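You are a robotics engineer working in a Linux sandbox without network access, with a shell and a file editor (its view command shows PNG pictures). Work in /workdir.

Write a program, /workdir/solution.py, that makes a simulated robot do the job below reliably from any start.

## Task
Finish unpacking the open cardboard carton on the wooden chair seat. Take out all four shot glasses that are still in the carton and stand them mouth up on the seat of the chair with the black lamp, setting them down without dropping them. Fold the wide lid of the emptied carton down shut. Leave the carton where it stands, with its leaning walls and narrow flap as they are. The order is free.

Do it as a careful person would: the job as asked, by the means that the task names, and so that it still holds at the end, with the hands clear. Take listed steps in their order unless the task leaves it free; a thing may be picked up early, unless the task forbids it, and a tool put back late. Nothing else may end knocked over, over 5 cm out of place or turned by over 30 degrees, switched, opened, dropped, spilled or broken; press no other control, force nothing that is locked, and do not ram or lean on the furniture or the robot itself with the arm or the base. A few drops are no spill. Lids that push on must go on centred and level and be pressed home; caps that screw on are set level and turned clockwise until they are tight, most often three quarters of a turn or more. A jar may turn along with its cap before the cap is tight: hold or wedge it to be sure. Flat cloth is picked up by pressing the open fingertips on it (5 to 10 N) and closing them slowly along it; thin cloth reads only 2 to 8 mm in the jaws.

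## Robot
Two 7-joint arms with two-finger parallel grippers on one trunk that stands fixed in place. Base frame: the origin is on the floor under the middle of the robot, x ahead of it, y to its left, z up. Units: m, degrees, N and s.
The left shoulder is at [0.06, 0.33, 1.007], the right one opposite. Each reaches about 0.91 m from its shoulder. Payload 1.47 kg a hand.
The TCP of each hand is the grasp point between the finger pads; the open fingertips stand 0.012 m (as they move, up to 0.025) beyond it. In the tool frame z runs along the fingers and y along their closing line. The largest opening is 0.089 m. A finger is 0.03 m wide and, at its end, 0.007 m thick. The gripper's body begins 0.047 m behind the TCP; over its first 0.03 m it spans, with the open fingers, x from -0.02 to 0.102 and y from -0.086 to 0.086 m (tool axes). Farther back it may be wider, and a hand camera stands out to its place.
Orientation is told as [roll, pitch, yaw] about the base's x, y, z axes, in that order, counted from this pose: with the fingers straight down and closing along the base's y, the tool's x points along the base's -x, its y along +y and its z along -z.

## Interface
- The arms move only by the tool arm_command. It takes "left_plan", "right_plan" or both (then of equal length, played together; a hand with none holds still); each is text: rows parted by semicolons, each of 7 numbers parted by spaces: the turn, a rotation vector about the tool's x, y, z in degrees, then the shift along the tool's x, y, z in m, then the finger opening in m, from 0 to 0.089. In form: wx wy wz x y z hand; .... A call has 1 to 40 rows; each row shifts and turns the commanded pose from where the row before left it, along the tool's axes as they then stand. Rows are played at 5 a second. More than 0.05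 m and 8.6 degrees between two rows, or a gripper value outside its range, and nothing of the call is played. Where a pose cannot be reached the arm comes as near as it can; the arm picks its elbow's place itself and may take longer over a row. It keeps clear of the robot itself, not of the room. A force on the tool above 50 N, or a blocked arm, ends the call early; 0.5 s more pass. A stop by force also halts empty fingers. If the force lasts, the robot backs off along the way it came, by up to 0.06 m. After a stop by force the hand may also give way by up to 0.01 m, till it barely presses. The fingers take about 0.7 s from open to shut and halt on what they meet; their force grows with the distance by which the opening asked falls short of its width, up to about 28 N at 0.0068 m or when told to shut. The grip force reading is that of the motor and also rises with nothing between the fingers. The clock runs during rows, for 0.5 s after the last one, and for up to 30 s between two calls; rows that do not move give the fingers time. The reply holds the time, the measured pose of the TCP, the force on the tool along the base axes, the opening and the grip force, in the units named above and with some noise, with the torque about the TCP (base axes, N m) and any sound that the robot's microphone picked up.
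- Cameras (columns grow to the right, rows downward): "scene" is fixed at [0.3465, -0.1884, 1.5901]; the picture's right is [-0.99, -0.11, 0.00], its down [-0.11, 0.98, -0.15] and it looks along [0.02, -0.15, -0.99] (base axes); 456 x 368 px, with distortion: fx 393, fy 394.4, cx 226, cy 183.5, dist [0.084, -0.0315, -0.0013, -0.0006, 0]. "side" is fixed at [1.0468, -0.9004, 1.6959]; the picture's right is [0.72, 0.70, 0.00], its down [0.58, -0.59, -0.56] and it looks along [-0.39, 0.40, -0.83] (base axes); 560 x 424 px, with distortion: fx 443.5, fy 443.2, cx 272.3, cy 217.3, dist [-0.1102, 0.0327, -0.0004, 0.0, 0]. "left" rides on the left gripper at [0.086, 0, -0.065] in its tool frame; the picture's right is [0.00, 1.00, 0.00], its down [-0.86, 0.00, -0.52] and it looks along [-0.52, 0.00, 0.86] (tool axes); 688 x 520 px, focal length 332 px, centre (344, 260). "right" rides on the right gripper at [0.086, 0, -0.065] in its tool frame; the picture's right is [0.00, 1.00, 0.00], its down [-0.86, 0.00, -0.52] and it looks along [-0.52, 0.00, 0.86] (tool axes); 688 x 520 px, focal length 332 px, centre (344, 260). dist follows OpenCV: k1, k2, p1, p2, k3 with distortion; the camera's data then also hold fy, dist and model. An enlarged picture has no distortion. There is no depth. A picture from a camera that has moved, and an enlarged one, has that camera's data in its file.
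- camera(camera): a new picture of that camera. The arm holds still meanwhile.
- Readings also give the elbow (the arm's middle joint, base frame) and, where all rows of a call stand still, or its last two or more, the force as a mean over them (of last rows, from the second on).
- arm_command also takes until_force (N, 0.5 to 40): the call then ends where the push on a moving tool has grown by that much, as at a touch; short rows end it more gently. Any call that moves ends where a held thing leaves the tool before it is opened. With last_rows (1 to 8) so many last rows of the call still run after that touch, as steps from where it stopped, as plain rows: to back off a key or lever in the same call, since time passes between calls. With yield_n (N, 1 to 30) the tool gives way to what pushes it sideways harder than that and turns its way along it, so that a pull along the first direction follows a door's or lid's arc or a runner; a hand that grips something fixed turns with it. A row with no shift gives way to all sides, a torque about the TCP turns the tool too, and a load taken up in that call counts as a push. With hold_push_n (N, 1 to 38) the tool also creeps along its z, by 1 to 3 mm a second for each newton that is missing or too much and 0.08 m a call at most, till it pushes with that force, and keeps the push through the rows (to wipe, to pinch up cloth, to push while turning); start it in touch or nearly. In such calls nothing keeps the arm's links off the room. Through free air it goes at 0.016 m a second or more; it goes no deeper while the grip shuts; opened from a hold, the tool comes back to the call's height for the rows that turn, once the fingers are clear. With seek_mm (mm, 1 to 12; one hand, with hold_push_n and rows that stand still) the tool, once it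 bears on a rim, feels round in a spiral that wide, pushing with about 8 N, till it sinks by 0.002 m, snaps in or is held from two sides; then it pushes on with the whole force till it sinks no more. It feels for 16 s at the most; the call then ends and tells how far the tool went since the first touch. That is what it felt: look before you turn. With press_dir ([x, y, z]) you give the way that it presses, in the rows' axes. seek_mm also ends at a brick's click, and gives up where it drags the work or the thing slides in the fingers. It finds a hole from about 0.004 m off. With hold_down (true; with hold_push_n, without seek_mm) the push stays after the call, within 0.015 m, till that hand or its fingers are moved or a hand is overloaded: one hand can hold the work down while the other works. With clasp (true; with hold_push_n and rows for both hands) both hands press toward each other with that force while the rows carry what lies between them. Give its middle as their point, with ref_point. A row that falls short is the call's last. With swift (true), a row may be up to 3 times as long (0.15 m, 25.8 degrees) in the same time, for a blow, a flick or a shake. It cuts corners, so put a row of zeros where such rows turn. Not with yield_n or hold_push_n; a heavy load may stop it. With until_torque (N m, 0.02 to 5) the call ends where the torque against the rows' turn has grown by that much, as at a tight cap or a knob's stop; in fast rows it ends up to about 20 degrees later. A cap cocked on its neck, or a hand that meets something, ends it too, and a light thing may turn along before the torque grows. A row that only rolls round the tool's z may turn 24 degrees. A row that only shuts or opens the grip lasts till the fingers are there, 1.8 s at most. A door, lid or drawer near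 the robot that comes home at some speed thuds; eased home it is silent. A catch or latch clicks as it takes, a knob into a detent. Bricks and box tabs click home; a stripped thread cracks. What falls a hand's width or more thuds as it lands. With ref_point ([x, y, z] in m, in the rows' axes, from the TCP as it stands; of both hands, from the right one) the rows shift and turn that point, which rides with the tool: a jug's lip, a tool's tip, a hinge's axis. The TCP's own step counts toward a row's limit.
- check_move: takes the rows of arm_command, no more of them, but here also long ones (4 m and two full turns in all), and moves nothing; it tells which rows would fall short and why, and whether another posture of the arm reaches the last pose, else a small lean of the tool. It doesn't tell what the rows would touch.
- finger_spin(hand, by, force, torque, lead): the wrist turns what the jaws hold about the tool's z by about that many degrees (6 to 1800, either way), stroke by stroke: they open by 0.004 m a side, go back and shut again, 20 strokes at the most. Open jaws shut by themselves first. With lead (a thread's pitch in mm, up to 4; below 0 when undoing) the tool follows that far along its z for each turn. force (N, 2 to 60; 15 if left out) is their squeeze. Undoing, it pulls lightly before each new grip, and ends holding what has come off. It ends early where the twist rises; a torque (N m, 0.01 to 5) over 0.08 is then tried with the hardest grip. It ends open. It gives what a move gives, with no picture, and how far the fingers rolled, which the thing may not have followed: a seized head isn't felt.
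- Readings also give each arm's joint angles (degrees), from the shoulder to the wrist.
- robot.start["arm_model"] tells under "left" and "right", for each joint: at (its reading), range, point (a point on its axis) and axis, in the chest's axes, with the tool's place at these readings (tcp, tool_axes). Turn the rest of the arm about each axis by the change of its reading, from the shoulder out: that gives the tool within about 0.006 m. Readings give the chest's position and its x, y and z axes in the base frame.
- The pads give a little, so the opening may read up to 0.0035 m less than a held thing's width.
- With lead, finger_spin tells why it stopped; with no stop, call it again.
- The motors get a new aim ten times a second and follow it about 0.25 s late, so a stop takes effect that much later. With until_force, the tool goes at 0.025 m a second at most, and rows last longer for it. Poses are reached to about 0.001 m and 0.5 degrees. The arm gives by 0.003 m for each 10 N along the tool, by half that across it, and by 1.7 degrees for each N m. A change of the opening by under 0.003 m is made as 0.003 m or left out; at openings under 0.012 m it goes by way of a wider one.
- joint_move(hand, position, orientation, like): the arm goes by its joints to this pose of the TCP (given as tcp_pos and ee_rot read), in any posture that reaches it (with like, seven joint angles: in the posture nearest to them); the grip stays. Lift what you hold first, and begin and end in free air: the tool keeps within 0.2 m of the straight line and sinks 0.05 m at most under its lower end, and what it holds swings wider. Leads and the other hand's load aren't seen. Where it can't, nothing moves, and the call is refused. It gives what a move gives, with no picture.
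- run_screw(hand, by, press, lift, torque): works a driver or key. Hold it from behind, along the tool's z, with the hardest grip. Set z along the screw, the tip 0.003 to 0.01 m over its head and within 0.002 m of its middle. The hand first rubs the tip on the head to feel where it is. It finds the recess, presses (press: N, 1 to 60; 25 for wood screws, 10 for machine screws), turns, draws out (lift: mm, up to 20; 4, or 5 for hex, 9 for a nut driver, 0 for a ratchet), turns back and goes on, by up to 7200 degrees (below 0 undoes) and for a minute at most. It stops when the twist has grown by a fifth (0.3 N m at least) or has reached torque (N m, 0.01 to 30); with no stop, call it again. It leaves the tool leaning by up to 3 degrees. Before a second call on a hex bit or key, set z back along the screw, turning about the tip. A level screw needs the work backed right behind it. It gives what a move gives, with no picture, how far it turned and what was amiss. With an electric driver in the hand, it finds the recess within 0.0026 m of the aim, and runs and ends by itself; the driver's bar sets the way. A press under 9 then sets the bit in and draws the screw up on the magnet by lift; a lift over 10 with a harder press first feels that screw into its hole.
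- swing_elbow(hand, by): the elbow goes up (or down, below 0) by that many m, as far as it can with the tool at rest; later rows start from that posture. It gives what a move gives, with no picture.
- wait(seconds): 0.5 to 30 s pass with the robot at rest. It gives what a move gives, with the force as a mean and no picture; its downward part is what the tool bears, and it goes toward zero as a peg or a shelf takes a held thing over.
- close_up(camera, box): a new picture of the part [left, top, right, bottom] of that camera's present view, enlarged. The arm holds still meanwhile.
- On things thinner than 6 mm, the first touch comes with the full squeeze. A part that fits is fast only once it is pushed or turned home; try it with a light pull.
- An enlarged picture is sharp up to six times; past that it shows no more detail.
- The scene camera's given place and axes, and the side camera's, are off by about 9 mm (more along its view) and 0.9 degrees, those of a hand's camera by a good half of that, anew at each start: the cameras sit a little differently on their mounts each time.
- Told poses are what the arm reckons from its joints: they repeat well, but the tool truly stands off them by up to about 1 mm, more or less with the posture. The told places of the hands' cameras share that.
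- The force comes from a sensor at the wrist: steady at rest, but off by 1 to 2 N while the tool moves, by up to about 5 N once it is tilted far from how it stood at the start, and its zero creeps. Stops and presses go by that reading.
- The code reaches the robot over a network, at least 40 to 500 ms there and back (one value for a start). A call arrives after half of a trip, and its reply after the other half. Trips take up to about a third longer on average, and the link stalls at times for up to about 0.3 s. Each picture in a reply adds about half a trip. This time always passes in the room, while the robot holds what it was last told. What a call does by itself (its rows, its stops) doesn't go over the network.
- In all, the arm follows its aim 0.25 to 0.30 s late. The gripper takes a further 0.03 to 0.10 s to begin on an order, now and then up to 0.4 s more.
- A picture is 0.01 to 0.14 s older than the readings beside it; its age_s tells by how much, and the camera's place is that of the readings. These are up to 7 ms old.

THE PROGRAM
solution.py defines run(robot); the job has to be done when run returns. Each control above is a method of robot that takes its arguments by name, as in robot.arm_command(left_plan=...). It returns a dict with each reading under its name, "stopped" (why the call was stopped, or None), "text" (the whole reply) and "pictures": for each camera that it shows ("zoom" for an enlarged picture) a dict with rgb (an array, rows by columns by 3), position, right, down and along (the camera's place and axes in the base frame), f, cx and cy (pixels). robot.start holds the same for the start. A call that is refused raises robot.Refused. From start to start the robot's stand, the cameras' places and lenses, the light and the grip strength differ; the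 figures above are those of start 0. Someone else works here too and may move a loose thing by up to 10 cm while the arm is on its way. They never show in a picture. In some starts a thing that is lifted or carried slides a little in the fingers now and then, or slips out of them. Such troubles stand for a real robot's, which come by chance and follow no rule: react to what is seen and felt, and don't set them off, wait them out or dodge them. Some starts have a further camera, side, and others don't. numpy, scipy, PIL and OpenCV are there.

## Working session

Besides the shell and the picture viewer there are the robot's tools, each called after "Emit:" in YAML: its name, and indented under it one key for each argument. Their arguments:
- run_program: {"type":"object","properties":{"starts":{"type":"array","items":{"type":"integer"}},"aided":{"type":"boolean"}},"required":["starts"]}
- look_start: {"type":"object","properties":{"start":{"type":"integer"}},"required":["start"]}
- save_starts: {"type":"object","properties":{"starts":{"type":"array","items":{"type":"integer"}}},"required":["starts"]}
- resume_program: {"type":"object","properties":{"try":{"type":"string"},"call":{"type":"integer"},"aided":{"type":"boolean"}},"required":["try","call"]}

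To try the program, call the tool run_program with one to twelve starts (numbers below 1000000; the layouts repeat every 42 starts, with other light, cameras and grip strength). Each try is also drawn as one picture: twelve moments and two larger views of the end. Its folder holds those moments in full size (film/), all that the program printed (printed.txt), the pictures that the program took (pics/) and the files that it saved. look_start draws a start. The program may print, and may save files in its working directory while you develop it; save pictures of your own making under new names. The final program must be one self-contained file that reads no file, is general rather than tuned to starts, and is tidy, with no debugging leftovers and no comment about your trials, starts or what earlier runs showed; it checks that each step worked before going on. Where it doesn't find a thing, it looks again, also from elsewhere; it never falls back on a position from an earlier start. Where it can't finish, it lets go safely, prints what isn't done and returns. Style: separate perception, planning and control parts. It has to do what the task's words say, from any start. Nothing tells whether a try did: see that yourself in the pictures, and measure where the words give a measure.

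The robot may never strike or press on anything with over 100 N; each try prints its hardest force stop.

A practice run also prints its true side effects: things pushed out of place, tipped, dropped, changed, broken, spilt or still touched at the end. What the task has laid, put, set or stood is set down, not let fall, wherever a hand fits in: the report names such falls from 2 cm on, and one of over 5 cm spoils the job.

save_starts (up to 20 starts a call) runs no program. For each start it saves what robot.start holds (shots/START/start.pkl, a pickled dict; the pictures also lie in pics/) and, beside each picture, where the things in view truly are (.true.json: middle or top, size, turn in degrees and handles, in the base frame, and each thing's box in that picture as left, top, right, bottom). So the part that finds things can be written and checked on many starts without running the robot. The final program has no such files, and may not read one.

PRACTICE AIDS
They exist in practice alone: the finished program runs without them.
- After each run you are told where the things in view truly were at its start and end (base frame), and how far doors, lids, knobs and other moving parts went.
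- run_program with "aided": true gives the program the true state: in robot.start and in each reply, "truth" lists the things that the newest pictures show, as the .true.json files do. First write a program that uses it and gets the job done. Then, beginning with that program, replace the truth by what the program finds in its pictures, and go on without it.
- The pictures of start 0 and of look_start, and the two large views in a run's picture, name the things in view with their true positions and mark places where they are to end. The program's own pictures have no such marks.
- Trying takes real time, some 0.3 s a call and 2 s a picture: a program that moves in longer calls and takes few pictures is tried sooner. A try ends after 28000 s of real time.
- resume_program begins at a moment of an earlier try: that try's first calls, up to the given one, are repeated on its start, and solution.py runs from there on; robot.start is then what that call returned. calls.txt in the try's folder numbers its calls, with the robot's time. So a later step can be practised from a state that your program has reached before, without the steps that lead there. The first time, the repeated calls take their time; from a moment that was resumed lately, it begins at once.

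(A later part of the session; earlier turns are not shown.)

Emit:
run_program:
  starts: [11,13,14,15,16,17,18,19,20,21,27,28]

```text
start 11: the program ran to its end; ended at 199 s after 117 calls; force stops 0; side effects: none; picture: runs/014_start11/film.png
truly, at the start (base frame, m): shot glass middle [0.342, 0.067, 0.484], turned 138.0 degrees; right chair seat top [0.739, -0.088, 0.45], turned -45.0 degrees; shot glass middle [0.487, -0.008, 0.484], turned -87.0 degrees; shot glass middle [0.416, 0.066, 0.484], turned 147.0 degrees; shot glass middle [0.413, -0.008, 0.484], turned 139.0 degrees; chair carton lid middle [0.501, 0.112, 0.581], turned to 72.0 degrees (shut 0.0, open 100.0); chair carton slotted tuck middle [0.314, -0.067, 0.537], turned to 0.0 degrees (shut 0.0, open 80.0); chair carton top flap middle [0.325, -0.056, 0.514], turned to 100.0 degrees (shut 0.0, open 100.0); chair carton back wall middle [0.498, 0.11, 0.485], turned to 14.0 degrees (shut 0.0, open 90.0); chair carton front wall middle [0.358, -0.025, 0.475], turned to 45.0 degrees (shut 0.0, open 90.0); left wooden chair middle [0.461, 0.286, 0.467], turned -45.0 degrees; chair carton middle [0.433, 0.048, 0.483], turned -46.0 degrees
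truly, at the end (base frame, m): shot glass middle [0.539, -0.086, 0.482], turned 138.0 degrees; right chair seat top [0.739, -0.088, 0.45], turned -45.0 degrees; shot glass middle [0.669, -0.212, 0.482], turned -87.0 degrees; shot glass middle [0.58, -0.13, 0.482], turned 136.0 degrees; shot glass middle [0.625, -0.17, 0.482], turned 138.0 degrees; chair carton lid middle [0.459, 0.072, 0.532], turned to -0.0 degrees (shut 0.0, open 100.0); chair carton slotted tuck middle [0.313, -0.068, 0.536], turned to 0.0 degrees (shut 0.0, open 80.0); chair carton top flap middle [0.325, -0.057, 0.513], turned to 100.4 degrees (shut 0.0, open 100.0); chair carton middle [0.434, 0.048, 0.483], turned -46.0 degrees; chair carton front wall middle [0.358, -0.025, 0.475], turned to 45.7 degrees (shut 0.0, open 90.0); chair carton back wall middle [0.498, 0.109, 0.485], turned to 12.9 degrees (shut 0.0, open 90.0); left wooden chair middle [0.461, 0.286, 0.467], turned -45.0 degrees
truly, parts that move: chair carton lid turns from 0 (shut) to 100 (open) degrees: 72 at the start, -0 to 72 on the way, -0 at the end; chair carton slotted tuck turns from 0 (shut) to 80 (open) degrees: 0 at the start, 0 to 0 on the way, 0 at the end; chair carton top flap turns from 0 (shut) to 100 (open) degrees: 100 at the start, 100 to 100.4 on the way, 100.4 at the end; chair carton back wall turns from 0 (shut) to 90 (open) degrees: 14 at the start, 12.9 to 14.1 on the way, 12.9 at the end; chair carton front wall turns from 0 (shut) to 90 (open) degrees: 45 at the start, 45 to 45.7 on the way, 45.7 at the end; lamp head turns from -20 (shut) to 70 (open) degrees: -0.1 at the start, -0.1 to -0.1 on the way, -0.1 at the end; lamp button slides from 0 (shut) to 2 (open) mm: -0 at the start, -0 to -0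 on the way, -0 at the end; shelf carton front wall turns from 0 (shut) to 90 (open) degrees: -0 at the start, -0 to -0 on the way, -0 at the end
Done.

start 13: the program ran to its end; ended at 208 s after 117 calls; force stops 0; side effects: none; picture: runs/014_start13/film.png
truly, at the start (base frame, m): shot glass middle [0.377, 0.031, 0.484], turned 138.0 degrees; right chair seat top [0.774, -0.123, 0.45], turned -45.0 degrees; shot glass middle [0.522, -0.043, 0.484], turned -87.0 degrees; shot glass middle [0.451, 0.031, 0.484], turned 147.0 degrees; shot glass middle [0.448, -0.043, 0.484], turned 139.0 degrees; chair carton lid middle [0.536, 0.077, 0.581], turned to 72.0 degrees (shut 0.0, open 100.0); chair carton slotted tuck middle [0.349, -0.102, 0.537], turned to 0.0 degrees (shut 0.0, open 80.0); chair carton top flap middle [0.361, -0.091, 0.514], turned to 100.0 degrees (shut 0.0, open 100.0); chair carton front wall middle [0.393, -0.06, 0.475], turned to 45.0 degrees (shut 0.0, open 90.0); chair carton middle [0.469, 0.012, 0.483], turned -46.0 degrees; chair carton back wall middle [0.534, 0.074, 0.485], turned to 14.0 degrees (shut 0.0, open 90.0); left wooden chair middle [0.496, 0.25, 0.467], turned -45.0 degrees
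truly, at the end (base frame, m): shot glass middle [0.574, -0.122, 0.482], turned 139.0 degrees; right chair seat top [0.774, -0.123, 0.45], turned -45.0 degrees; shot glass middle [0.706, -0.244, 0.482], turned -80.0 degrees; shot glass middle [0.618, -0.164, 0.482], turned 147.0 degrees; shot glass middle [0.659, -0.206, 0.482], turned 137.0 degrees; chair carton lid middle [0.495, 0.037, 0.533], turned to -0.0 degrees (shut 0.0, open 100.0); chair carton slotted tuck middle [0.348, -0.103, 0.536], turned to 0.0 degrees (shut 0.0, open 80.0); chair carton top flap middle [0.36, -0.092, 0.513], turned to 100.5 degrees (shut 0.0, open 100.0); chair carton middle [0.469, 0.012, 0.483], turned -46.0 degrees; chair carton front wall middle [0.393, -0.061, 0.475], turned to 45.8 degrees (shut 0.0, open 90.0); chair carton back wall middle [0.533, 0.074, 0.485], turned to 13.3 degrees (shut 0.0, open 90.0); left wooden chair middle [0.496, 0.25, 0.467], turned -45.0 degrees
truly, parts that move: chair carton lid turns from 0 (shut) to 100 (open) degrees: 72 at the start, -0 to 72 on the way, -0 at the end; chair carton slotted tuck turns from 0 (shut) to 80 (open) degrees: 0 at the start, 0 to 0 on the way, 0 at the end; chair carton top flap turns from 0 (shut) to 100 (open) degrees: 100 at the start, 100 to 100.5 on the way, 100.5 at the end; chair carton front wall turns from 0 (shut) to 90 (open) degrees: 45 at the start, 45 to 45.8 on the way, 45.8 at the end; chair carton back wall turns from 0 (shut) to 90 (open) degrees: 14 at the start, 13.3 to 14.1 on the way, 13.3 at the end; lamp head turns from -20 (shut) to 70 (open) degrees: -0.1 at the start, -0.1 to -0.1 on the way, -0.1 at the end; lamp button slides from 0 (shut) to 2 (open) mm: -0 at the start, -0 to -0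 on the way, -0 at the end; shelf carton front wall turns from 0 (shut) to 90 (open) degrees: -0 at the start, -0 to -0 on the way, -0 at the end
Done.

start 14: the program ran to its end; ended at 210 s after 117 calls; force stops 0; side effects: none; picture: runs/014_start14/film.png
truly, at the start (base frame, m): shot glass middle [0.342, 0.067, 0.484], turned 138.0 degrees; right chair seat top [0.739, -0.088, 0.45], turned -45.0 degrees; shot glass middle [0.487, -0.008, 0.484], turned -87.0 degrees; shot glass middle [0.416, 0.066, 0.484], turned 147.0 degrees; shot glass middle [0.413, -0.008, 0.484], turned 139.0 degrees; chair carton lid middle [0.501, 0.112, 0.581], turned to 72.0 degrees (shut 0.0, open 100.0); chair carton slotted tuck middle [0.314, -0.067, 0.537], turned to 0.0 degrees (shut 0.0, open 80.0); chair carton top flap middle [0.325, -0.056, 0.514], turned to 100.0 degrees (shut 0.0, open 100.0); chair carton front wall middle [0.358, -0.025, 0.475], turned to 45.0 degrees (shut 0.0, open 90.0); chair carton back wall middle [0.498, 0.11, 0.485], turned to 14.0 degrees (shut 0.0, open 90.0); chair carton middle [0.433, 0.048, 0.483], turned -46.0 degrees
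truly, at the end (base frame, m): shot glass middle [0.539, -0.089, 0.482], turned 139.0 degrees; right chair seat top [0.739, -0.088, 0.45], turned -45.0 degrees; shot glass middle [0.672, -0.218, 0.482], turned -88.0 degrees; shot glass middle [0.584, -0.132, 0.482], turned 148.0 degrees; shot glass middle [0.629, -0.175, 0.482], turned 140.0 degrees; chair carton lid middle [0.459, 0.072, 0.532], turned to -0.0 degrees (shut 0.0, open 100.0); chair carton slotted tuck middle [0.313, -0.068, 0.536], turned to 0.0 degrees (shut 0.0, open 80.0); chair carton top flap middle [0.325, -0.057, 0.513], turned to 100.4 degrees (shut 0.0, open 100.0); chair carton middle [0.433, 0.048, 0.483], turned -46.0 degrees; chair carton front wall middle [0.358, -0.025, 0.475], turned to 45.8 degrees (shut 0.0, open 90.0); chair carton back wall middle [0.498, 0.109, 0.485], turned to 13.0 degrees (shut 0.0, open 90.0); left wooden chair middle [0.461, 0.286, 0.467], turned -45.0 degrees
truly, parts that move: chair carton lid turns from 0 (shut) to 100 (open) degrees: 72 at the start, -0 to 72 on the way, -0 at the end; chair carton slotted tuck turns from 0 (shut) to 80 (open) degrees: 0 at the start, 0 to 0 on the way, 0 at the end; chair carton top flap turns from 0 (shut) to 100 (open) degrees: 100 at the start, 100 to 100.4 on the way, 100.4 at the end; chair carton front wall turns from 0 (shut) to 90 (open) degrees: 45 at the start, 45 to 45.8 on the way, 45.8 at the end; chair carton back wall turns from 0 (shut) to 90 (open) degrees: 14 at the start, 13 to 14.1 on the way, 13 at the end; lamp head turns from -20 (shut) to 70 (open) degrees: -0.1 at the start, -0.1 to -0.1 on the way, -0.1 at the end; lamp button slides from 0 (shut) to 2 (open) mm: -0 at the start, -0 to -0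 on the way, -0 at the end; shelf carton front wall turns from 0 (shut) to 90 (open) degrees: -0 at the start, -0 to -0 on the way, -0 at the end
Done.

start 15: the program ran to its end; ended at 272 s after 147 calls; force stops 0; side effects: none; picture: runs/014_start15/film.png
truly, at the start (base frame, m): shot glass middle [0.339, -0.195, 0.484], turned 93.0 degrees; right chair seat top [0.51, -0.585, 0.45], turned -90.0 degrees; shot glass middle [0.389, -0.35, 0.484], turned -132.0 degrees; shot glass middle [0.391, -0.247, 0.484], turned 102.0 degrees; shot glass middle [0.336, -0.298, 0.484], turned 94.0 degrees; chair carton lid middle [0.484, -0.275, 0.581], turned to 72.0 degrees (shut 0.0, open 100.0); lamp head middle [0.579, -0.719, 0.862], turned to -0.1 degrees (shut -20.0, open 70.0); chair carton slotted tuck middle [0.224, -0.27, 0.537], turned to 0.0 degrees (shut 0.0, open 80.0); lamp button middle [0.651, -0.719, 0.869], slid to -0.0 (shut 0.0, open 0.002); chair carton middle [0.39, -0.273, 0.483], turned -91.0 degrees; chair carton back wall middle [0.48, -0.275, 0.485], turned to 14.0 degrees (shut 0.0, open 90.0); chair carton top flap middle [0.24, -0.27, 0.514], turned to 100.0 degrees (shut 0.0, open 100.0); chair carton front wall middle [0.285, -0.271, 0.475], turned to 45.0 degrees (shut 0.0, open 90.0); right wooden chair middle [0.58, -0.576, 0.467], turned -90.0 degrees; work lamp middle [0.647, -0.672, 0.662], turned -90.0 degrees; left wooden chair middle [0.578, -0.124, 0.467], turned -90.0 degrees
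truly, at the end (base frame, m): shot glass middle [0.37, -0.445, 0.482], turned 93.0 degrees; right chair seat top [0.51, -0.585, 0.45], turned -90.0 degrees; shot glass middle [0.455, -0.491, 0.482], turned -135.0 degrees; shot glass middle [0.369, -0.508, 0.482], turned 93.0 degrees; shot glass middle [0.37, -0.569, 0.482], turned 95.0 degrees; chair carton lid middle [0.425, -0.274, 0.532], turned to -0.0 degrees (shut 0.0, open 100.0); chair carton slotted tuck middle [0.223, -0.27, 0.536], turned to 0.0 degrees (shut 0.0, open 80.0); chair carton top flap middle [0.239, -0.27, 0.512], turned to 100.5 degrees (shut 0.0, open 100.0); chair carton middle [0.39, -0.273, 0.483], turned -91.0 degrees; chair carton front wall middle [0.285, -0.271, 0.475], turned to 45.9 degrees (shut 0.0, open 90.0); chair carton back wall middle [0.479, -0.275, 0.485], turned to 12.4 degrees (shut 0.0, open 90.0); left wooden chair middle [0.578, -0.124, 0.467], turned -90.0 degrees
truly, parts that move: chair carton lid turns from 0 (shut) to 100 (open) degrees: 72 at the start, -0 to 72 on the way, -0 at the end; lamp head turns from -20 (shut) to 70 (open) degrees: -0.1 at the start, -0.1 to -0.1 on the way, -0.1 at the end; chair carton slotted tuck turns from 0 (shut) to 80 (open) degrees: 0 at the start, 0 to 0 on the way, 0 at the end; lamp button slides from 0 (shut) to 2 (open) mm: -0 at the start, -0 to -0 on the way, -0 at the end; chair carton back wall turns from 0 (shut) to 90 (open) degrees: 14 at the start, 12.4 to 14.1 on the way, 12.4 at the end; chair carton top flap turns from 0 (shut) to 100 (open) degrees: 100 at the start, 100 to 100.5 on the way, 100.5 at the end; chair carton front wall turns from 0 (shut) to 90 (open) degrees: 45 at the start, 45 to 45.9 on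 the way, 45.9 at the end; shelf carton front wall turns from 0 (shut) to 90 (open) degrees: -0 at the start, -0 to -0 on the way, -0 at the end
Trying again: the right hand did not get where it should (out of reach).
Trying again: the right hand did not get where it should (out of reach).
Done.

start 16: the program ran to its end; ended at 204 s after 123 calls; force stops 0; side effects: none; picture: runs/014_start16/film.png
truly, at the start (base frame, m): shot glass middle [0.377, 0.031, 0.484], turned 138.0 degrees; right chair seat top [0.774, -0.123, 0.45], turned -45.0 degrees; shot glass middle [0.522, -0.043, 0.484], turned -87.0 degrees; shot glass middle [0.451, 0.031, 0.484], turned 147.0 degrees; shot glass middle [0.448, -0.043, 0.484], turned 139.0 degrees; chair carton lid middle [0.536, 0.077, 0.581], turned to 72.0 degrees (shut 0.0, open 100.0); chair carton slotted tuck middle [0.349, -0.102, 0.537], turned to 0.0 degrees (shut 0.0, open 80.0); chair carton top flap middle [0.361, -0.091, 0.514], turned to 100.0 degrees (shut 0.0, open 100.0); chair carton back wall middle [0.534, 0.074, 0.485], turned to 14.0 degrees (shut 0.0, open 90.0); chair carton middle [0.469, 0.012, 0.483], turned -46.0 degrees; chair carton front wall middle [0.393, -0.06, 0.475], turned to 45.0 degrees (shut 0.0, open 90.0); left wooden chair middle [0.496, 0.25, 0.467], turned -45.0 degrees; lamp head middle [0.918, -0.169, 0.862], turned to -0.1 degrees (shut -20.0, open 70.0)
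truly, at the end (base frame, m): shot glass middle [0.573, -0.124, 0.482], turned 138.0 degrees; right chair seat top [0.774, -0.123, 0.45], turned -45.0 degrees; shot glass middle [0.704, -0.247, 0.482], turned -85.0 degrees; shot glass middle [0.616, -0.166, 0.482], turned 139.0 degrees; shot glass middle [0.661, -0.206, 0.482], turned 138.0 degrees; chair carton lid middle [0.495, 0.037, 0.533], turned to -0.0 degrees (shut 0.0, open 100.0); chair carton slotted tuck middle [0.348, -0.103, 0.536], turned to 0.0 degrees (shut 0.0, open 80.0); chair carton top flap middle [0.36, -0.092, 0.513], turned to 100.4 degrees (shut 0.0, open 100.0); chair carton middle [0.469, 0.012, 0.483], turned -46.0 degrees; chair carton front wall middle [0.393, -0.061, 0.475], turned to 45.7 degrees (shut 0.0, open 90.0); chair carton back wall middle [0.533, 0.074, 0.485], turned to 13.1 degrees (shut 0.0, open 90.0); left wooden chair middle [0.496, 0.25, 0.467], turned -45.0 degrees
truly, parts that move: chair carton lid turns from 0 (shut) to 100 (open) degrees: 72 at the start, -0 to 72 on the way, -0 at the end; chair carton slotted tuck turns from 0 (shut) to 80 (open) degrees: 0 at the start, 0 to 0 on the way, 0 at the end; chair carton top flap turns from 0 (shut) to 100 (open) degrees: 100 at the start, 100 to 100.4 on the way, 100.4 at the end; chair carton back wall turns from 0 (shut) to 90 (open) degrees: 14 at the start, 13.1 to 14.1 on the way, 13.1 at the end; chair carton front wall turns from 0 (shut) to 90 (open) degrees: 45 at the start, 45 to 45.7 on the way, 45.7 at the end; lamp head turns from -20 (shut) to 70 (open) degrees: -0.1 at the start, -0.1 to -0.1 on the way, -0.1 at the end; lamp button slides from 0 (shut) to 2 (open) mm: -0 at the start, -0 to -0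 on the way, -0 at the end; shelf carton front wall turns from 0 (shut) to 90 (open) degrees: -0 at the start, -0 to -0 on the way, -0 at the end
Trying again: the right hand did not get where it should (out of reach).
Done.

start 17: the program ran to its end; ended at 212 s after 117 calls; force stops 0; side effects: none; picture: runs/014_start17/film.png
truly, at the start (base frame, m): shot glass middle [0.342, 0.067, 0.484], turned 138.0 degrees; right chair seat top [0.739, -0.088, 0.45], turned -45.0 degrees; shot glass middle [0.487, -0.008, 0.484], turned -87.0 degrees; shot glass middle [0.416, 0.066, 0.484], turned 147.0 degrees; shot glass middle [0.413, -0.008, 0.484], turned 139.0 degrees; chair carton lid middle [0.501, 0.112, 0.581], turned to 72.0 degrees (shut 0.0, open 100.0); chair carton slotted tuck middle [0.314, -0.067, 0.537], turned to 0.0 degrees (shut 0.0, open 80.0); chair carton top flap middle [0.325, -0.056, 0.514], turned to 100.0 degrees (shut 0.0, open 100.0); chair carton front wall middle [0.358, -0.025, 0.475], turned to 45.0 degrees (shut 0.0, open 90.0); chair carton middle [0.433, 0.048, 0.483], turned -46.0 degrees; lamp head middle [0.883, -0.134, 0.862], turned to -0.1 degrees (shut -20.0, open 70.0); chair carton back wall middle [0.498, 0.11, 0.485], turned to 14.0 degrees (shut 0.0, open 90.0); left wooden chair middle [0.461, 0.286, 0.467], turned -45.0 degrees
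truly, at the end (base frame, m): shot glass middle [0.537, -0.086, 0.482], turned 135.0 degrees; right chair seat top [0.739, -0.088, 0.45], turned -45.0 degrees; shot glass middle [0.669, -0.217, 0.482], turned -84.0 degrees; shot glass middle [0.583, -0.129, 0.482], turned 144.0 degrees; shot glass middle [0.627, -0.173, 0.482], turned 138.0 degrees; chair carton lid middle [0.46, 0.073, 0.533], turned to -0.0 degrees (shut 0.0, open 100.0); chair carton slotted tuck middle [0.313, -0.068, 0.536], turned to 0.0 degrees (shut 0.0, open 80.0); chair carton top flap middle [0.325, -0.057, 0.513], turned to 100.4 degrees (shut 0.0, open 100.0); chair carton middle [0.433, 0.048, 0.483], turned -46.0 degrees; chair carton front wall middle [0.358, -0.025, 0.475], turned to 45.7 degrees (shut 0.0, open 90.0); chair carton back wall middle [0.498, 0.109, 0.485], turned to 13.2 degrees (shut 0.0, open 90.0); left wooden chair middle [0.461, 0.286, 0.467], turned -45.0 degrees
truly, parts that move: chair carton lid turns from 0 (shut) to 100 (open) degrees: 72 at the start, -0 to 72 on the way, -0 at the end; chair carton slotted tuck turns from 0 (shut) to 80 (open) degrees: 0 at the start, 0 to 0 on the way, 0 at the end; chair carton top flap turns from 0 (shut) to 100 (open) degrees: 100 at the start, 100 to 100.4 on the way, 100.4 at the end; chair carton front wall turns from 0 (shut) to 90 (open) degrees: 45 at the start, 45 to 45.7 on the way, 45.7 at the end; lamp head turns from -20 (shut) to 70 (open) degrees: -0.1 at the start, -0.1 to -0.1 on the way, -0.1 at the end; chair carton back wall turns from 0 (shut) to 90 (open) degrees: 14 at the start, 13.2 to 14.1 on the way, 13.2 at the end; lamp button slides from 0 (shut) to 2 (open) mm: -0 at the start, -0 to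 -0 on the way, -0 at the end; shelf carton front wall turns from 0 (shut) to 90 (open) degrees: -0 at the start, -0 to -0 on the way, -0 at the end
Done.

start 18: the program ran to its end; ended at 217 s after 117 calls; force stops 0; side effects: none; picture: runs/014_start18/film.png
truly, at the start (base frame, m): shot glass middle [0.339, -0.195, 0.484], turned 93.0 degrees; right chair seat top [0.51, -0.585, 0.45], turned -90.0 degrees; shot glass middle [0.389, -0.35, 0.484], turned -132.0 degrees; shot glass middle [0.391, -0.247, 0.484], turned 102.0 degrees; shot glass middle [0.336, -0.298, 0.484], turned 94.0 degrees; chair carton lid middle [0.484, -0.275, 0.581], turned to 72.0 degrees (shut 0.0, open 100.0); lamp head middle [0.58, -0.719, 0.862], turned to -0.1 degrees (shut -20.0, open 70.0); lamp button middle [0.651, -0.719, 0.869], slid to -0.0 (shut 0.0, open 0.002); chair carton slotted tuck middle [0.224, -0.27, 0.537], turned to 0.0 degrees (shut 0.0, open 80.0); chair carton top flap middle [0.24, -0.27, 0.514], turned to 100.0 degrees (shut 0.0, open 100.0); chair carton middle [0.39, -0.273, 0.483], turned -91.0 degrees; chair carton back wall middle [0.48, -0.275, 0.485], turned to 14.0 degrees (shut 0.0, open 90.0); chair carton front wall middle [0.285, -0.271, 0.475], turned to 45.0 degrees (shut 0.0, open 90.0); left wooden chair middle [0.578, -0.124, 0.467], turned -90.0 degrees; right wooden chair middle [0.58, -0.576, 0.467], turned -90.0 degrees
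truly, at the end (base frame, m): shot glass middle [0.369, -0.443, 0.482], turned 92.0 degrees; right chair seat top [0.51, -0.585, 0.45], turned -90.0 degrees; shot glass middle [0.371, -0.626, 0.482], turned -127.0 degrees; shot glass middle [0.366, -0.504, 0.482], turned 99.0 degrees; shot glass middle [0.369, -0.565, 0.482], turned 88.0 degrees; chair carton lid middle [0.427, -0.274, 0.533], turned to -0.0 degrees (shut 0.0, open 100.0); chair carton slotted tuck middle [0.223, -0.269, 0.536], turned to 0.0 degrees (shut 0.0, open 80.0); chair carton top flap middle [0.239, -0.27, 0.513], turned to 100.4 degrees (shut 0.0, open 100.0); chair carton middle [0.39, -0.273, 0.483], turned -91.0 degrees; chair carton front wall middle [0.285, -0.271, 0.475], turned to 45.8 degrees (shut 0.0, open 90.0); chair carton back wall middle [0.48, -0.275, 0.485], turned to 13.7 degrees (shut 0.0, open 90.0); left wooden chair middle [0.578, -0.124, 0.467], turned -90.0 degrees
truly, parts that move: chair carton lid turns from 0 (shut) to 100 (open) degrees: 72 at the start, -0 to 72 on the way, -0 at the end; lamp head turns from -20 (shut) to 70 (open) degrees: -0.1 at the start, -0.1 to -0.1 on the way, -0.1 at the end; lamp button slides from 0 (shut) to 2 (open) mm: -0 at the start, -0 to -0 on the way, -0 at the end; chair carton slotted tuck turns from 0 (shut) to 80 (open) degrees: 0 at the start, 0 to 0 on the way, 0 at the end; chair carton top flap turns from 0 (shut) to 100 (open) degrees: 100 at the start, 100 to 100.4 on the way, 100.4 at the end; chair carton back wall turns from 0 (shut) to 90 (open) degrees: 14 at the start, 13.7 to 14.1 on the way, 13.7 at the end; chair carton front wall turns from 0 (shut) to 90 (open) degrees: 45 at the start, 45 to 45.8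 on the way, 45.8 at the end; shelf carton front wall turns from 0 (shut) to 90 (open) degrees: -0 at the start, -0 to -0 on the way, -0 at the end
Done.

start 19: the program ran to its end; ended at 246 s after 117 calls; force stops 0; side effects: none; picture: runs/014_start19/film.png
truly, at the start (base frame, m): shot glass middle [0.377, 0.031, 0.484], turned 138.0 degrees; right chair seat top [0.774, -0.123, 0.45], turned -45.0 degrees; shot glass middle [0.522, -0.043, 0.484], turned -87.0 degrees; shot glass middle [0.451, 0.031, 0.484], turned 147.0 degrees; shot glass middle [0.448, -0.043, 0.484], turned 139.0 degrees; chair carton lid middle [0.536, 0.077, 0.581], turned to 72.0 degrees (shut 0.0, open 100.0); chair carton slotted tuck middle [0.349, -0.102, 0.537], turned to 0.0 degrees (shut 0.0, open 80.0); chair carton top flap middle [0.361, -0.091, 0.514], turned to 100.0 degrees (shut 0.0, open 100.0); chair carton back wall middle [0.534, 0.074, 0.485], turned to 14.0 degrees (shut 0.0, open 90.0); chair carton front wall middle [0.393, -0.06, 0.475], turned to 45.0 degrees (shut 0.0, open 90.0); left wooden chair middle [0.496, 0.25, 0.467], turned -45.0 degrees; chair carton middle [0.469, 0.012, 0.483], turned -46.0 degrees
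truly, at the end (base frame, m): shot glass middle [0.574, -0.125, 0.482], turned 138.0 degrees; right chair seat top [0.774, -0.123, 0.45], turned -45.0 degrees; shot glass middle [0.703, -0.249, 0.482], turned -84.0 degrees; shot glass middle [0.617, -0.166, 0.482], turned 141.0 degrees; shot glass middle [0.66, -0.207, 0.482], turned 139.0 degrees; chair carton lid middle [0.495, 0.037, 0.533], turned to -0.0 degrees (shut 0.0, open 100.0); chair carton slotted tuck middle [0.348, -0.103, 0.536], turned to 0.0 degrees (shut 0.0, open 80.0); chair carton top flap middle [0.36, -0.092, 0.513], turned to 100.5 degrees (shut 0.0, open 100.0); chair carton middle [0.469, 0.012, 0.483], turned -46.0 degrees; chair carton front wall middle [0.393, -0.061, 0.475], turned to 45.8 degrees (shut 0.0, open 90.0); chair carton back wall middle [0.533, 0.074, 0.485], turned to 13.3 degrees (shut 0.0, open 90.0); left wooden chair middle [0.496, 0.25, 0.467], turned -45.0 degrees
truly, parts that move: chair carton lid turns from 0 (shut) to 100 (open) degrees: 72 at the start, -0 to 72 on the way, -0 at the end; chair carton slotted tuck turns from 0 (shut) to 80 (open) degrees: 0 at the start, 0 to 0 on the way, 0 at the end; chair carton top flap turns from 0 (shut) to 100 (open) degrees: 100 at the start, 100 to 100.5 on the way, 100.5 at the end; chair carton back wall turns from 0 (shut) to 90 (open) degrees: 14 at the start, 13.3 to 14.1 on the way, 13.3 at the end; chair carton front wall turns from 0 (shut) to 90 (open) degrees: 45 at the start, 45 to 45.8 on the way, 45.8 at the end; lamp head turns from -20 (shut) to 70 (open) degrees: -0.1 at the start, -0.1 to -0.1 on the way, -0.1 at the end; lamp button slides from 0 (shut) to 2 (open) mm: -0 at the start, -0 to -0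 on the way, -0 at the end; shelf carton front wall turns from 0 (shut) to 90 (open) degrees: -0 at the start, -0 to -0 on the way, -0 at the end
Done.

start 20: the program ran to its end; ended at 212 s after 117 calls; force stops 0; side effects: none; picture: runs/014_start20/film.png
truly, at the start (base frame, m): shot glass middle [0.342, 0.067, 0.484], turned 138.0 degrees; right chair seat top [0.739, -0.088, 0.45], turned -45.0 degrees; shot glass middle [0.487, -0.008, 0.484], turned -87.0 degrees; shot glass middle [0.416, 0.066, 0.484], turned 147.0 degrees; shot glass middle [0.413, -0.008, 0.484], turned 139.0 degrees; chair carton lid middle [0.501, 0.112, 0.581], turned to 72.0 degrees (shut 0.0, open 100.0); lamp head middle [0.883, -0.134, 0.862], turned to -0.1 degrees (shut -20.0, open 70.0); lamp button middle [0.934, -0.083, 0.869], slid to -0.0 (shut 0.0, open 0.002); chair carton slotted tuck middle [0.314, -0.067, 0.537], turned to 0.0 degrees (shut 0.0, open 80.0); chair carton back wall middle [0.498, 0.11, 0.485], turned to 14.0 degrees (shut 0.0, open 90.0); chair carton top flap middle [0.325, -0.056, 0.514], turned to 100.0 degrees (shut 0.0, open 100.0); left wooden chair middle [0.461, 0.286, 0.467], turned -45.0 degrees
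truly, at the end (base frame, m): shot glass middle [0.537, -0.088, 0.482], turned 139.0 degrees; right chair seat top [0.739, -0.088, 0.45], turned -45.0 degrees; shot glass middle [0.665, -0.215, 0.482], turned -83.0 degrees; shot glass middle [0.58, -0.131, 0.482], turned 138.0 degrees; shot glass middle [0.622, -0.174, 0.482], turned 139.0 degrees; chair carton lid middle [0.459, 0.072, 0.533], turned to -0.0 degrees (shut 0.0, open 100.0); chair carton slotted tuck middle [0.313, -0.068, 0.536], turned to 0.0 degrees (shut 0.0, open 80.0); chair carton top flap middle [0.325, -0.057, 0.513], turned to 100.4 degrees (shut 0.0, open 100.0); chair carton middle [0.433, 0.048, 0.483], turned -46.0 degrees; chair carton front wall middle [0.358, -0.025, 0.475], turned to 45.8 degrees (shut 0.0, open 90.0); chair carton back wall middle [0.498, 0.109, 0.485], turned to 13.0 degrees (shut 0.0, open 90.0); left wooden chair middle [0.461, 0.286, 0.467], turned -45.0 degrees
truly, parts that move: chair carton lid turns from 0 (shut) to 100 (open) degrees: 72 at the start, -0 to 72 on the way, -0 at the end; lamp head turns from -20 (shut) to 70 (open) degrees: -0.1 at the start, -0.1 to -0.1 on the way, -0.1 at the end; lamp button slides from 0 (shut) to 2 (open) mm: -0 at the start, -0 to -0 on the way, -0 at the end; chair carton slotted tuck turns from 0 (shut) to 80 (open) degrees: 0 at the start, 0 to 0 on the way, 0 at the end; chair carton back wall turns from 0 (shut) to 90 (open) degrees: 14 at the start, 13 to 14.1 on the way, 13 at the end; chair carton top flap turns from 0 (shut) to 100 (open) degrees: 100 at the start, 100 to 100.4 on the way, 100.4 at the end; chair carton front wall turns from 0 (shut) to 90 (open) degrees: 45 at the start, 45 to 45.8 on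 the way, 45.8 at the end; shelf carton front wall turns from 0 (shut) to 90 (open) degrees: -0 at the start, -0 to -0 on the way, -0 at the end
Done.

start 21: the program ran to its end; ended at 207 s after 117 calls; force stops 0; side effects: none; picture: runs/014_start21/film.png
truly, at the start (base frame, m): shot glass middle [0.377, 0.031, 0.484], turned 138.0 degrees; right chair seat top [0.774, -0.123, 0.45], turned -45.0 degrees; shot glass middle [0.522, -0.043, 0.484], turned -87.0 degrees; shot glass middle [0.451, 0.031, 0.484], turned 147.0 degrees; shot glass middle [0.448, -0.043, 0.484], turned 139.0 degrees; chair carton lid middle [0.536, 0.077, 0.581], turned to 72.0 degrees (shut 0.0, open 100.0); lamp head middle [0.918, -0.169, 0.862], turned to -0.1 degrees (shut -20.0, open 70.0); chair carton back wall middle [0.534, 0.074, 0.485], turned to 14.0 degrees (shut 0.0, open 90.0); left wooden chair middle [0.496, 0.25, 0.467], turned -45.0 degrees; lamp button middle [0.969, -0.118, 0.869], slid to -0.0 (shut 0.0, open 0.002)
truly, at the end (base frame, m): shot glass middle [0.574, -0.125, 0.482], turned 138.0 degrees; right chair seat top [0.774, -0.123, 0.45], turned -45.0 degrees; shot glass middle [0.707, -0.254, 0.482], turned -80.0 degrees; shot glass middle [0.62, -0.172, 0.482], turned 141.0 degrees; shot glass middle [0.663, -0.213, 0.482], turned 138.0 degrees; chair carton lid middle [0.495, 0.037, 0.532], turned to -0.0 degrees (shut 0.0, open 100.0); chair carton slotted tuck middle [0.348, -0.103, 0.536], turned to 0.0 degrees (shut 0.0, open 80.0); chair carton top flap middle [0.36, -0.092, 0.513], turned to 100.4 degrees (shut 0.0, open 100.0); chair carton middle [0.469, 0.012, 0.483], turned -46.0 degrees; chair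 carton front wall middle [0.393, -0.061, 0.475], turned to 45.8 degrees (shut 0.0, open 90.0); chair carton back wall middle [0.533, 0.074, 0.485], turned to 12.9 degrees (shut 0.0, open 90.0); left wooden chair middle [0.496, 0.25, 0.467], turned -45.0 degrees
truly, parts that move: chair carton lid turns from 0 (shut) to 100 (open) degrees: 72 at the start, -0 to 72 on the way, -0 at the end; lamp head turns from -20 (shut) to 70 (open) degrees: -0.1 at the start, -0.1 to -0.1 on the way, -0.1 at the end; chair carton back wall turns from 0 (shut) to 90 (open) degrees: 14 at the start, 12.9 to 14.1 on the way, 12.9 at the end; lamp button slides from 0 (shut) to 2 (open) mm: -0 at the start, -0 to -0 on the way, -0 at the end; chair carton slotted tuck turns from 0 (shut) to 80 (open) degrees: 0 at the start, 0 to 0 on the way, 0 at the end; chair carton top flap turns from 0 (shut) to 100 (open) degrees: 100 at the start, 100 to 100.4 on the way, 100.4 at the end; chair carton front wall turns from 0 (shut) to 90 (open) degrees: 45 at the start, 45 to 45.8 on the way, 45.8 at the end; shelf carton front wall turns from 0 (shut) to 90 (open) degrees: -0 at the start, -0 to -0 on the way, -0 at the end
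Done.

start 27: the program ran to its end; ended at 222 s after 125 calls; force stops 0; side effects: none; picture: runs/014_start27/film.png
truly, at the start (base frame, m): shot glass middle [0.377, 0.031, 0.484], turned 138.0 degrees; right chair seat top [0.774, -0.123, 0.45], turned -45.0 degrees; shot glass middle [0.522, -0.043, 0.484], turned -87.0 degrees; shot glass middle [0.451, 0.031, 0.484], turned 147.0 degrees; shot glass middle [0.448, -0.043, 0.484], turned 139.0 degrees; chair carton lid middle [0.536, 0.077, 0.581], turned to 72.0 degrees (shut 0.0, open 100.0); chair carton slotted tuck middle [0.349, -0.102, 0.537], turned to 0.0 degrees (shut 0.0, open 80.0); chair carton top flap middle [0.361, -0.091, 0.514], turned to 100.0 degrees (shut 0.0, open 100.0); chair carton front wall middle [0.393, -0.06, 0.475], turned to 45.0 degrees (shut 0.0, open 90.0); chair carton middle [0.469, 0.012, 0.483], turned -46.0 degrees; chair carton back wall middle [0.534, 0.074, 0.485], turned to 14.0 degrees (shut 0.0, open 90.0); left wooden chair middle [0.496, 0.25, 0.467], turned -45.0 degrees
truly, at the end (base frame, m): shot glass middle [0.572, -0.123, 0.482], turned 137.0 degrees; right chair seat top [0.774, -0.123, 0.45], turned -45.0 degrees; shot glass middle [0.701, -0.249, 0.482], turned -81.0 degrees; shot glass middle [0.616, -0.165, 0.482], turned 146.0 degrees; shot glass middle [0.66, -0.207, 0.482], turned 139.0 degrees; chair carton lid middle [0.494, 0.037, 0.532], turned to -0.0 degrees (shut 0.0, open 100.0); chair carton slotted tuck middle [0.348, -0.104, 0.536], turned to 0.0 degrees (shut 0.0, open 80.0); chair carton top flap middle [0.36, -0.092, 0.512], turned to 100.5 degrees (shut 0.0, open 100.0); chair carton middle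 [0.469, 0.012, 0.483], turned -46.0 degrees; chair carton front wall middle [0.393, -0.061, 0.475], turned to 45.9 degrees (shut 0.0, open 90.0); chair carton back wall middle [0.533, 0.074, 0.485], turned to 12.7 degrees (shut 0.0, open 90.0); left wooden chair middle [0.496, 0.25, 0.467], turned -45.0 degrees
truly, parts that move: chair carton lid turns from 0 (shut) to 100 (open) degrees: 72 at the start, -0 to 72 on the way, -0 at the end; chair carton slotted tuck turns from 0 (shut) to 80 (open) degrees: 0 at the start, 0 to 0 on the way, 0 at the end; chair carton top flap turns from 0 (shut) to 100 (open) degrees: 100 at the start, 100 to 100.5 on the way, 100.5 at the end; chair carton front wall turns from 0 (shut) to 90 (open) degrees: 45 at the start, 45 to 45.9 on the way, 45.9 at the end; chair carton back wall turns from 0 (shut) to 90 (open) degrees: 14 at the start, 12.7 to 14.1 on the way, 12.7 at the end; lamp head turns from -20 (shut) to 70 (open) degrees: -0.1 at the start, -0.1 to -0.1 on the way, -0.1 at the end; lamp button slides from 0 (shut) to 2 (open) mm: -0 at the start, -0 to -0 on the way, -0 at the end; shelf carton front wall turns from 0 (shut) to 90 (open) degrees: -0 at the start, -0 to -0 on the way, -0 at the end
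Done.

start 28: the program ran to its end; ended at 220 s after 117 calls; force stops 0; side effects: none; picture: runs/014_start28/film.png
truly, at the start (base frame, m): shot glass middle [0.342, 0.067, 0.484], turned 138.0 degrees; right chair seat top [0.739, -0.088, 0.45], turned -45.0 degrees; shot glass middle [0.487, -0.008, 0.484], turned -87.0 degrees; shot glass middle [0.416, 0.066, 0.484], turned 147.0 degrees; shot glass middle [0.413, -0.008, 0.484], turned 139.0 degrees; chair carton lid middle [0.501, 0.112, 0.581], turned to 72.0 degrees (shut 0.0, open 100.0); chair carton slotted tuck middle [0.314, -0.067, 0.537], turned to 0.0 degrees (shut 0.0, open 80.0); lamp head middle [0.883, -0.134, 0.862], turned to -0.1 degrees (shut -20.0, open 70.0); chair carton top flap middle [0.325, -0.056, 0.514], turned to 100.0 degrees (shut 0.0, open 100.0); chair carton front wall middle [0.358, -0.025, 0.475], turned to 45.0 degrees (shut 0.0, open 90.0); left wooden chair middle [0.461, 0.286, 0.467], turned -45.0 degrees; chair carton middle [0.433, 0.048, 0.483], turned -46.0 degrees; lamp button middle [0.934, -0.083, 0.869], slid to -0.0 (shut 0.0, open 0.002)
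truly, at the end (base frame, m): shot glass middle [0.542, -0.09, 0.482], turned 138.0 degrees; right chair seat top [0.739, -0.088, 0.45], turned -45.0 degrees; shot glass middle [0.671, -0.217, 0.482], turned -88.0 degrees; shot glass middle [0.582, -0.133, 0.482], turned 141.0 degrees; shot glass middle [0.628, -0.175, 0.482], turned 139.0 degrees; chair carton lid middle [0.459, 0.073, 0.533], turned to -0.0 degrees (shut 0.0, open 100.0); chair carton slotted tuck middle [0.313, -0.068, 0.536], turned to 0.0 degrees (shut 0.0, open 80.0); chair carton top flap middle [0.325, -0.057, 0.513], turned to 100.5 degrees (shut 0.0, open 100.0); chair carton middle [0.433, 0.048, 0.483], turned -46.0 degrees; chair carton front wall middle [0.358, -0.025, 0.475], turned to 45.8 degrees (shut 0.0, open 90.0); chair carton back wall middle [0.498, 0.109, 0.485], turned to 13.1 degrees (shut 0.0, open 90.0); left wooden chair middle [0.461, 0.286, 0.467], turned -45.0 degrees
truly, parts that move: chair carton lid turns from 0 (shut) to 100 (open) degrees: 72 at the start, -0 to 72 on the way, -0 at the end; chair carton slotted tuck turns from 0 (shut) to 80 (open) degrees: 0 at the start, 0 to 0 on the way, 0 at the end; lamp head turns from -20 (shut) to 70 (open) degrees: -0.1 at the start, -0.1 to -0.1 on the way, -0.1 at the end; chair carton top flap turns from 0 (shut) to 100 (open) degrees: 100 at the start, 100 to 100.5 on the way, 100.5 at the end; chair carton front wall turns from 0 (shut) to 90 (open) degrees: 45 at the start, 45 to 45.8 on the way, 45.8 at the end; lamp button slides from 0 (shut) to 2 (open) mm: -0 at the start, -0 to -0 on the way, -0 at the end; chair carton back wall turns from 0 (shut) to 90 (open) degrees: 14 at the start, 13.1 to 14.1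 on the way, 13.1 at the end; shelf carton front wall turns from 0 (shut) to 90 (open) degrees: -0 at the start, -0 to -0 on the way, -0 at the end
Done.
```

```bash
cd /workdir && sed 's/ \[\]$//' runs/014_start15/log.txt | cut -c1-200 | sed -n '32,135p' | grep -v "camera\|dividers\|== locate\|== count\|== take"
```

```text
     find_lamp [ 0.6661 -0.6792  0.4629]
     find_rims
  #17 arm_c r 38.0 [0.3596, -0.336, 0.6645] [0.3, 29.9, -90.7] F [0.1, 0.1, 0.3] w 0.0888 0.1
     find_carton F([ 0.3911 -0.2722  0.5139],-1.0)
     find_rims [[ 0.3923 -0.2463  0.5139], [ 0.3374 -0.2973  0.5139], [ 0.34   -0.194   0.5139], [ 0.3899 -0.3501  0.5139]]
== unpack_glass [[ 0.3899 -0.3501  0.5139]]
     choose_spot [ 0.3704 -0.6311  0.4479]
== pick [[ 0.3899 -0.3501  0.5139]]
== look_closely [[ 0.3899 -0.3501  0.5139]]
  #19 arm_c r 41.2 [0.3628, -0.3503, 0.5941] [-0.3, 0.2, -91.2] F [0.0, 0.0, 0.2] w 0.0888 0.0
     find_rims [[ 0.3885 -0.3511  0.5139]]
== slide_glass [[ 0.3885 -0.3511  0.5139], -0.027]
  #21 arm_c r 42.6 [0.3711, -0.3509, 0.551] [-0.1, 0.2, -91.1] F [-0.3, 0.2, 0.4] w 0.0259 0.0
  #22 arm_c r 44.6 [0.371, -0.3508, 0.5153] [-0.1, 0.2, -91.1] F [-0.1, -0.1, 0.3] w 0.0259 0.1
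  #23 arm_c r 46.4 [0.3709, -0.3499, 0.5153] [-0.1, 0.2, -91.1] F [-0.1, -0.1, 0.1] w 0.0149 0.0
  #24 arm_c r 48.7 [0.3409, -0.3496, 0.5161] [0.0, 0.2, -91.1] F [0.2, 0.2, 0.5] w 0.0151 1.0
  #25 arm_c r 49.7 [0.3436, -0.3498, 0.5163] [-0.1, 0.1, -91.1] F [0.1, 0.3, 0.0] w 0.0259 0.0
  #26 arm_c r 50.9 [0.344, -0.3497, 0.5508] [0.0, 0.1, -91.1] F [-0.1, 0.1, 0.1] w 0.0259 0.0
== look_closely [[ 0.3614 -0.3506  0.5139]]
  #27 arm_c r 52.5 [0.3609, -0.3507, 0.5937] [0.0, -0.3, -91.1] F [-0.2, 0.0, 0.1] w 0.0888 0.1
     find_rims [[ 0.3632 -0.3508  0.5139]]
  #29 arm_c r 54.0 [0.363, -0.3505, 0.5444] [-0.1, -0.3, -91.1] F [-0.4, 0.0, 0.2] w 0.0597 0.1
  #30 arm_c r 56.0 [0.3636, -0.3504, 0.5101] [0.0, -0.3, -91.1] F [-0.1, -0.1, 0.3] w 0.0597 0.2
  #31 arm_c r 57.5 [0.3633, -0.3508, 0.5102] [0.1, 0.0, -91.2] F [-0.2, -0.1, 0.1] w 0.0443 28.6
  #32 arm_c r 59.4 [0.3634, -0.3506, 0.5884] [0.1, 0.0, -91.2] F [-0.2, 0.1, -0.7] w 0.0443 27.6
  #33 arm_c r 63.8 [0.3723, -0.6217, 0.5249] [-0.2, -0.3, -91.4] F [-0.2, 0.1, -0.4] w 0.0443 28.0
  #34 arm_c r 68.0 [0.3622, -0.3511, 0.5883] [-0.2, -0.3, -91.4] F [-0.3, 0.1, -0.4] w 0.0443 27.6
== set_down
  #35 arm_c r 76.8 [0.3619, -0.3512, 0.5102] [-0.1, -0.2, -91.4] F [-0.5, 0.3, 0.6] w 0.0443 28.0 ['stopped in row 40 (right hand): the force on the tool changed by as much as was asked; the commanded
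  #36 arm_c r 77.8 [0.362, -0.3513, 0.5102] [-0.1, -0.2, -91.4] F [-0.1, 0.1, 0.1] w 0.0648 0.0
== withdraw
  #37 arm_c r 80.2 [0.3624, -0.3518, 0.6839] [-0.1, -0.2, -91.4] F [-0.3, 0.1, 0.0] w 0.0648 0.0
  #38 arm_c r 81.7 [0.3616, -0.4699, 0.7391] [-0.1, -0.1, -90.8] F [-0.2, 0.0, 0.3] w 0.0888 0.0
     find_lamp [ 0.6657 -0.6804  0.4629]
     find_rims
  #40 arm_c r 83.9 [0.3634, -0.3447, 0.6649] [-0.3, 30.2, -90.8] F [0.2, 0.1, 0.1] w 0.0888 0.2
     find_carton F([ 0.3912 -0.2729  0.5139],-1.0)
     find_rims [[ 0.3375 -0.2978  0.5139], [ 0.3923 -0.2467  0.5139], [ 0.3399 -0.1946  0.5139], [ 0.3629 -0.3502  0.5139]]
== unpack_glass [[ 0.3629 -0.3502  0.5139]]
     choose_spot [ 0.3695 -0.6851  0.4479]
== pick [[ 0.3629 -0.3502  0.5139]]
== look_closely [[ 0.3629 -0.3502  0.5139]]
  #42 arm_c r 86.8 [0.3634, -0.3507, 0.5936] [0.2, 0.2, -91.0] F [-0.6, 0.3, 0.0] w 0.0888 0.1
     find_rims [[ 0.3613 -0.3515  0.5139]]
  #44 arm_c r 88.4 [0.361, -0.3519, 0.5448] [-0.2, 0.2, -91.0] F [-0.2, 0.1, 0.1] w 0.0599 0.1
  #45 arm_c r 90.4 [0.3612, -0.3516, 0.5099] [-0.2, 0.2, -91.0] F [-0.2, 0.0, 0.3] w 0.0599 0.0
  #46 arm_c r 91.9 [0.3612, -0.3518, 0.5101] [-0.2, 0.2, -91.0] F [-0.4, 0.0, 0.2] w 0.044 27.7
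  #47 arm_c r 93.8 [0.3613, -0.3508, 0.5882] [-0.1, 0.2, -91.0] F [-0.2, 0.1, -0.6] w 0.044 28.1
  #48 arm_c r 98.4 [0.3716, -0.6268, 0.526] [-0.2, -0.3, -91.5] F [-0.4, 0.0, -0.4] w 0.044 28.1
  #49 arm_c r 102.6 [0.3624, -0.3517, 0.5888] [-0.5, -0.1, -91.5] F [-0.1, 0.0, -0.4] w 0.044 27.6
== set_down
  #50 arm_c r 111.4 [0.3624, -0.3518, 0.5103] [-0.4, -0.1, -91.6] F [0.0, -0.3, 0.7] w 0.044 27.7 ['stopped in row 40 (right hand): the force on the tool changed by as much as was asked; the commanded
  #51 arm_c r 112.5 [0.3623, -0.3517, 0.5103] [-0.4, -0.1, -91.6] F [-0.3, 0.1, 0.4] w 0.0648 0.0
== withdraw
  #52 arm_c r 114.9 [0.3616, -0.3513, 0.6845] [-0.4, -0.1, -91.5] F [-0.5, 0.3, -0.1] w 0.0648 0.1
  #53 arm_c r 116.3 [0.3603, -0.4689, 0.7395] [-0.3, -0.1, -90.9] F [-0.2, 0.0, 0.0] w 0.0888 0.0
     find_lamp [ 0.6688 -0.6816  0.4629]
     find_rims
  #55 arm_c r 119.2 [0.3613, -0.3453, 0.6635] [-0.1, 29.8, -91.0] F [0.2, 0.3, 0.6] w 0.0888 0.1
     find_carton F([ 0.3914 -0.2735  0.5139],-1.0)
     find_rims [[ 0.3925 -0.2474  0.5139], [ 0.3378 -0.2983  0.5139], [ 0.3402 -0.1951  0.5139], [ 0.3638 -0.3506  0.5139]]
== unpack_glass [[ 0.3638 -0.3506  0.5139]]
     choose_spot [ 0.4549 -0.4926  0.4479]
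== pick [[ 0.3638 -0.3506  0.5139]]
== look_closely [[ 0.3638 -0.3506  0.5139]]
  #57 arm_c r 122.1 [0.3636, -0.3505, 0.5938] [0.3, 0.2, -91.0] F [-0.4, 0.0, 0.1] w 0.0888 0.1
     find_rims [[ 0.3623 -0.3513  0.5139]]
  #59 arm_c r 124.3 [0.3628, -0.3511, 0.5451] [0.0, -0.3, -91.0] F [-0.3, 0.2, 0.0] w 0.0599 0.1
  #60 arm_c r 126.3 [0.3633, -0.3514, 0.5103] [0.0, -0.2, -91.0] F [-0.2, 0.2, 0.2] w 0.0599 0.1
  #61 arm_c r 127.9 [0.3628, -0.3513, 0.5103] [0.0, -0.3, -91.0] F [-0.3, 0.2, 0.3] w 0.044 27.7
  #62 arm_c r 129.8 [0.3624, -0.351, 0.5884] [0.0, -0.3, -91.0] F [-0.2, 0.0, -0.5] w 0.044 27.6
  #63 arm_c r 133.6 [0.4551, -0.4926, 0.525] [-0.1, -0.3, -91.0] F [-0.4, 0.3, -0.5] w 0.044 27.4
== set_down
  #64 arm_c r 136.4 [0.4552, -0.4922, 0.5078] [-0.1, -0.2, -91.0] F [-0.5, 0.0, 0.4] w 0.044 28.3 ['stopped in row 11 (right hand): the force on the tool changed by as much as was asked; the commanded
  #65 arm_c r 137.5 [0.4552, -0.4922, 0.5078] [-0.1, -0.2, -91.0] F [-0.2, 0.2, 0.2] w 0.0648 0.1
== withdraw
  #66 arm_c r 140.0 [0.4552, -0.4926, 0.6847] [0.0, -0.3, -90.9] F [-0.3, 0.1, 0.1] w 0.0648 0.0
```

```bash
cd /workdir && for s in 16 27; do echo S$s; grep "^==" runs/014_start$s/log.txt | awk '{print $2}' | grep -v "count_\|locate\|take_stock" | tr '\n' ' '; echo; done; grep -h "stopped\|short\|thud\|sound" runs/014_*/log.txt | sed 's/.*w 0\.[0-9]* [0-9.]* //' | cut -c1-110 | sed 's/row [0-9]*/row N/' | sort | uniq -c | sort -rn | head
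```

```text
S16
survey take_stand unpack unpack_glass pick look_closely slide_glass look_closely set_down withdraw unpack_glass pick look_closely slide_glass look_closely set_down withdraw unpack_glass pick look_closely withdraw unpack_glass pick look_closely slide_glass look_closely set_down withdraw unpack_glass pick look_closely slide_glass look_closely set_down withdraw shut_lid lid_angle fold_lid withdraw lid_angle report 
S27
survey take_stand unpack unpack_glass pick look_closely slide_glass look_closely slide_glass look_closely set_down withdraw unpack_glass pick look_closely slide_glass look_closely set_down withdraw unpack_glass pick look_closely slide_glass look_closely set_down withdraw unpack_glass pick look_closely slide_glass look_closely set_down withdraw shut_lid lid_angle fold_lid withdraw lid_angle report 
     49 ['stopped in row N (right hand): the force on the tool changed by as much as was asked; the commanded pose no
     10 ['heard: thud']
      2 ['stopped in row N (right hand): the force on the tool changed by as much as was asked; the commanded pose now
```

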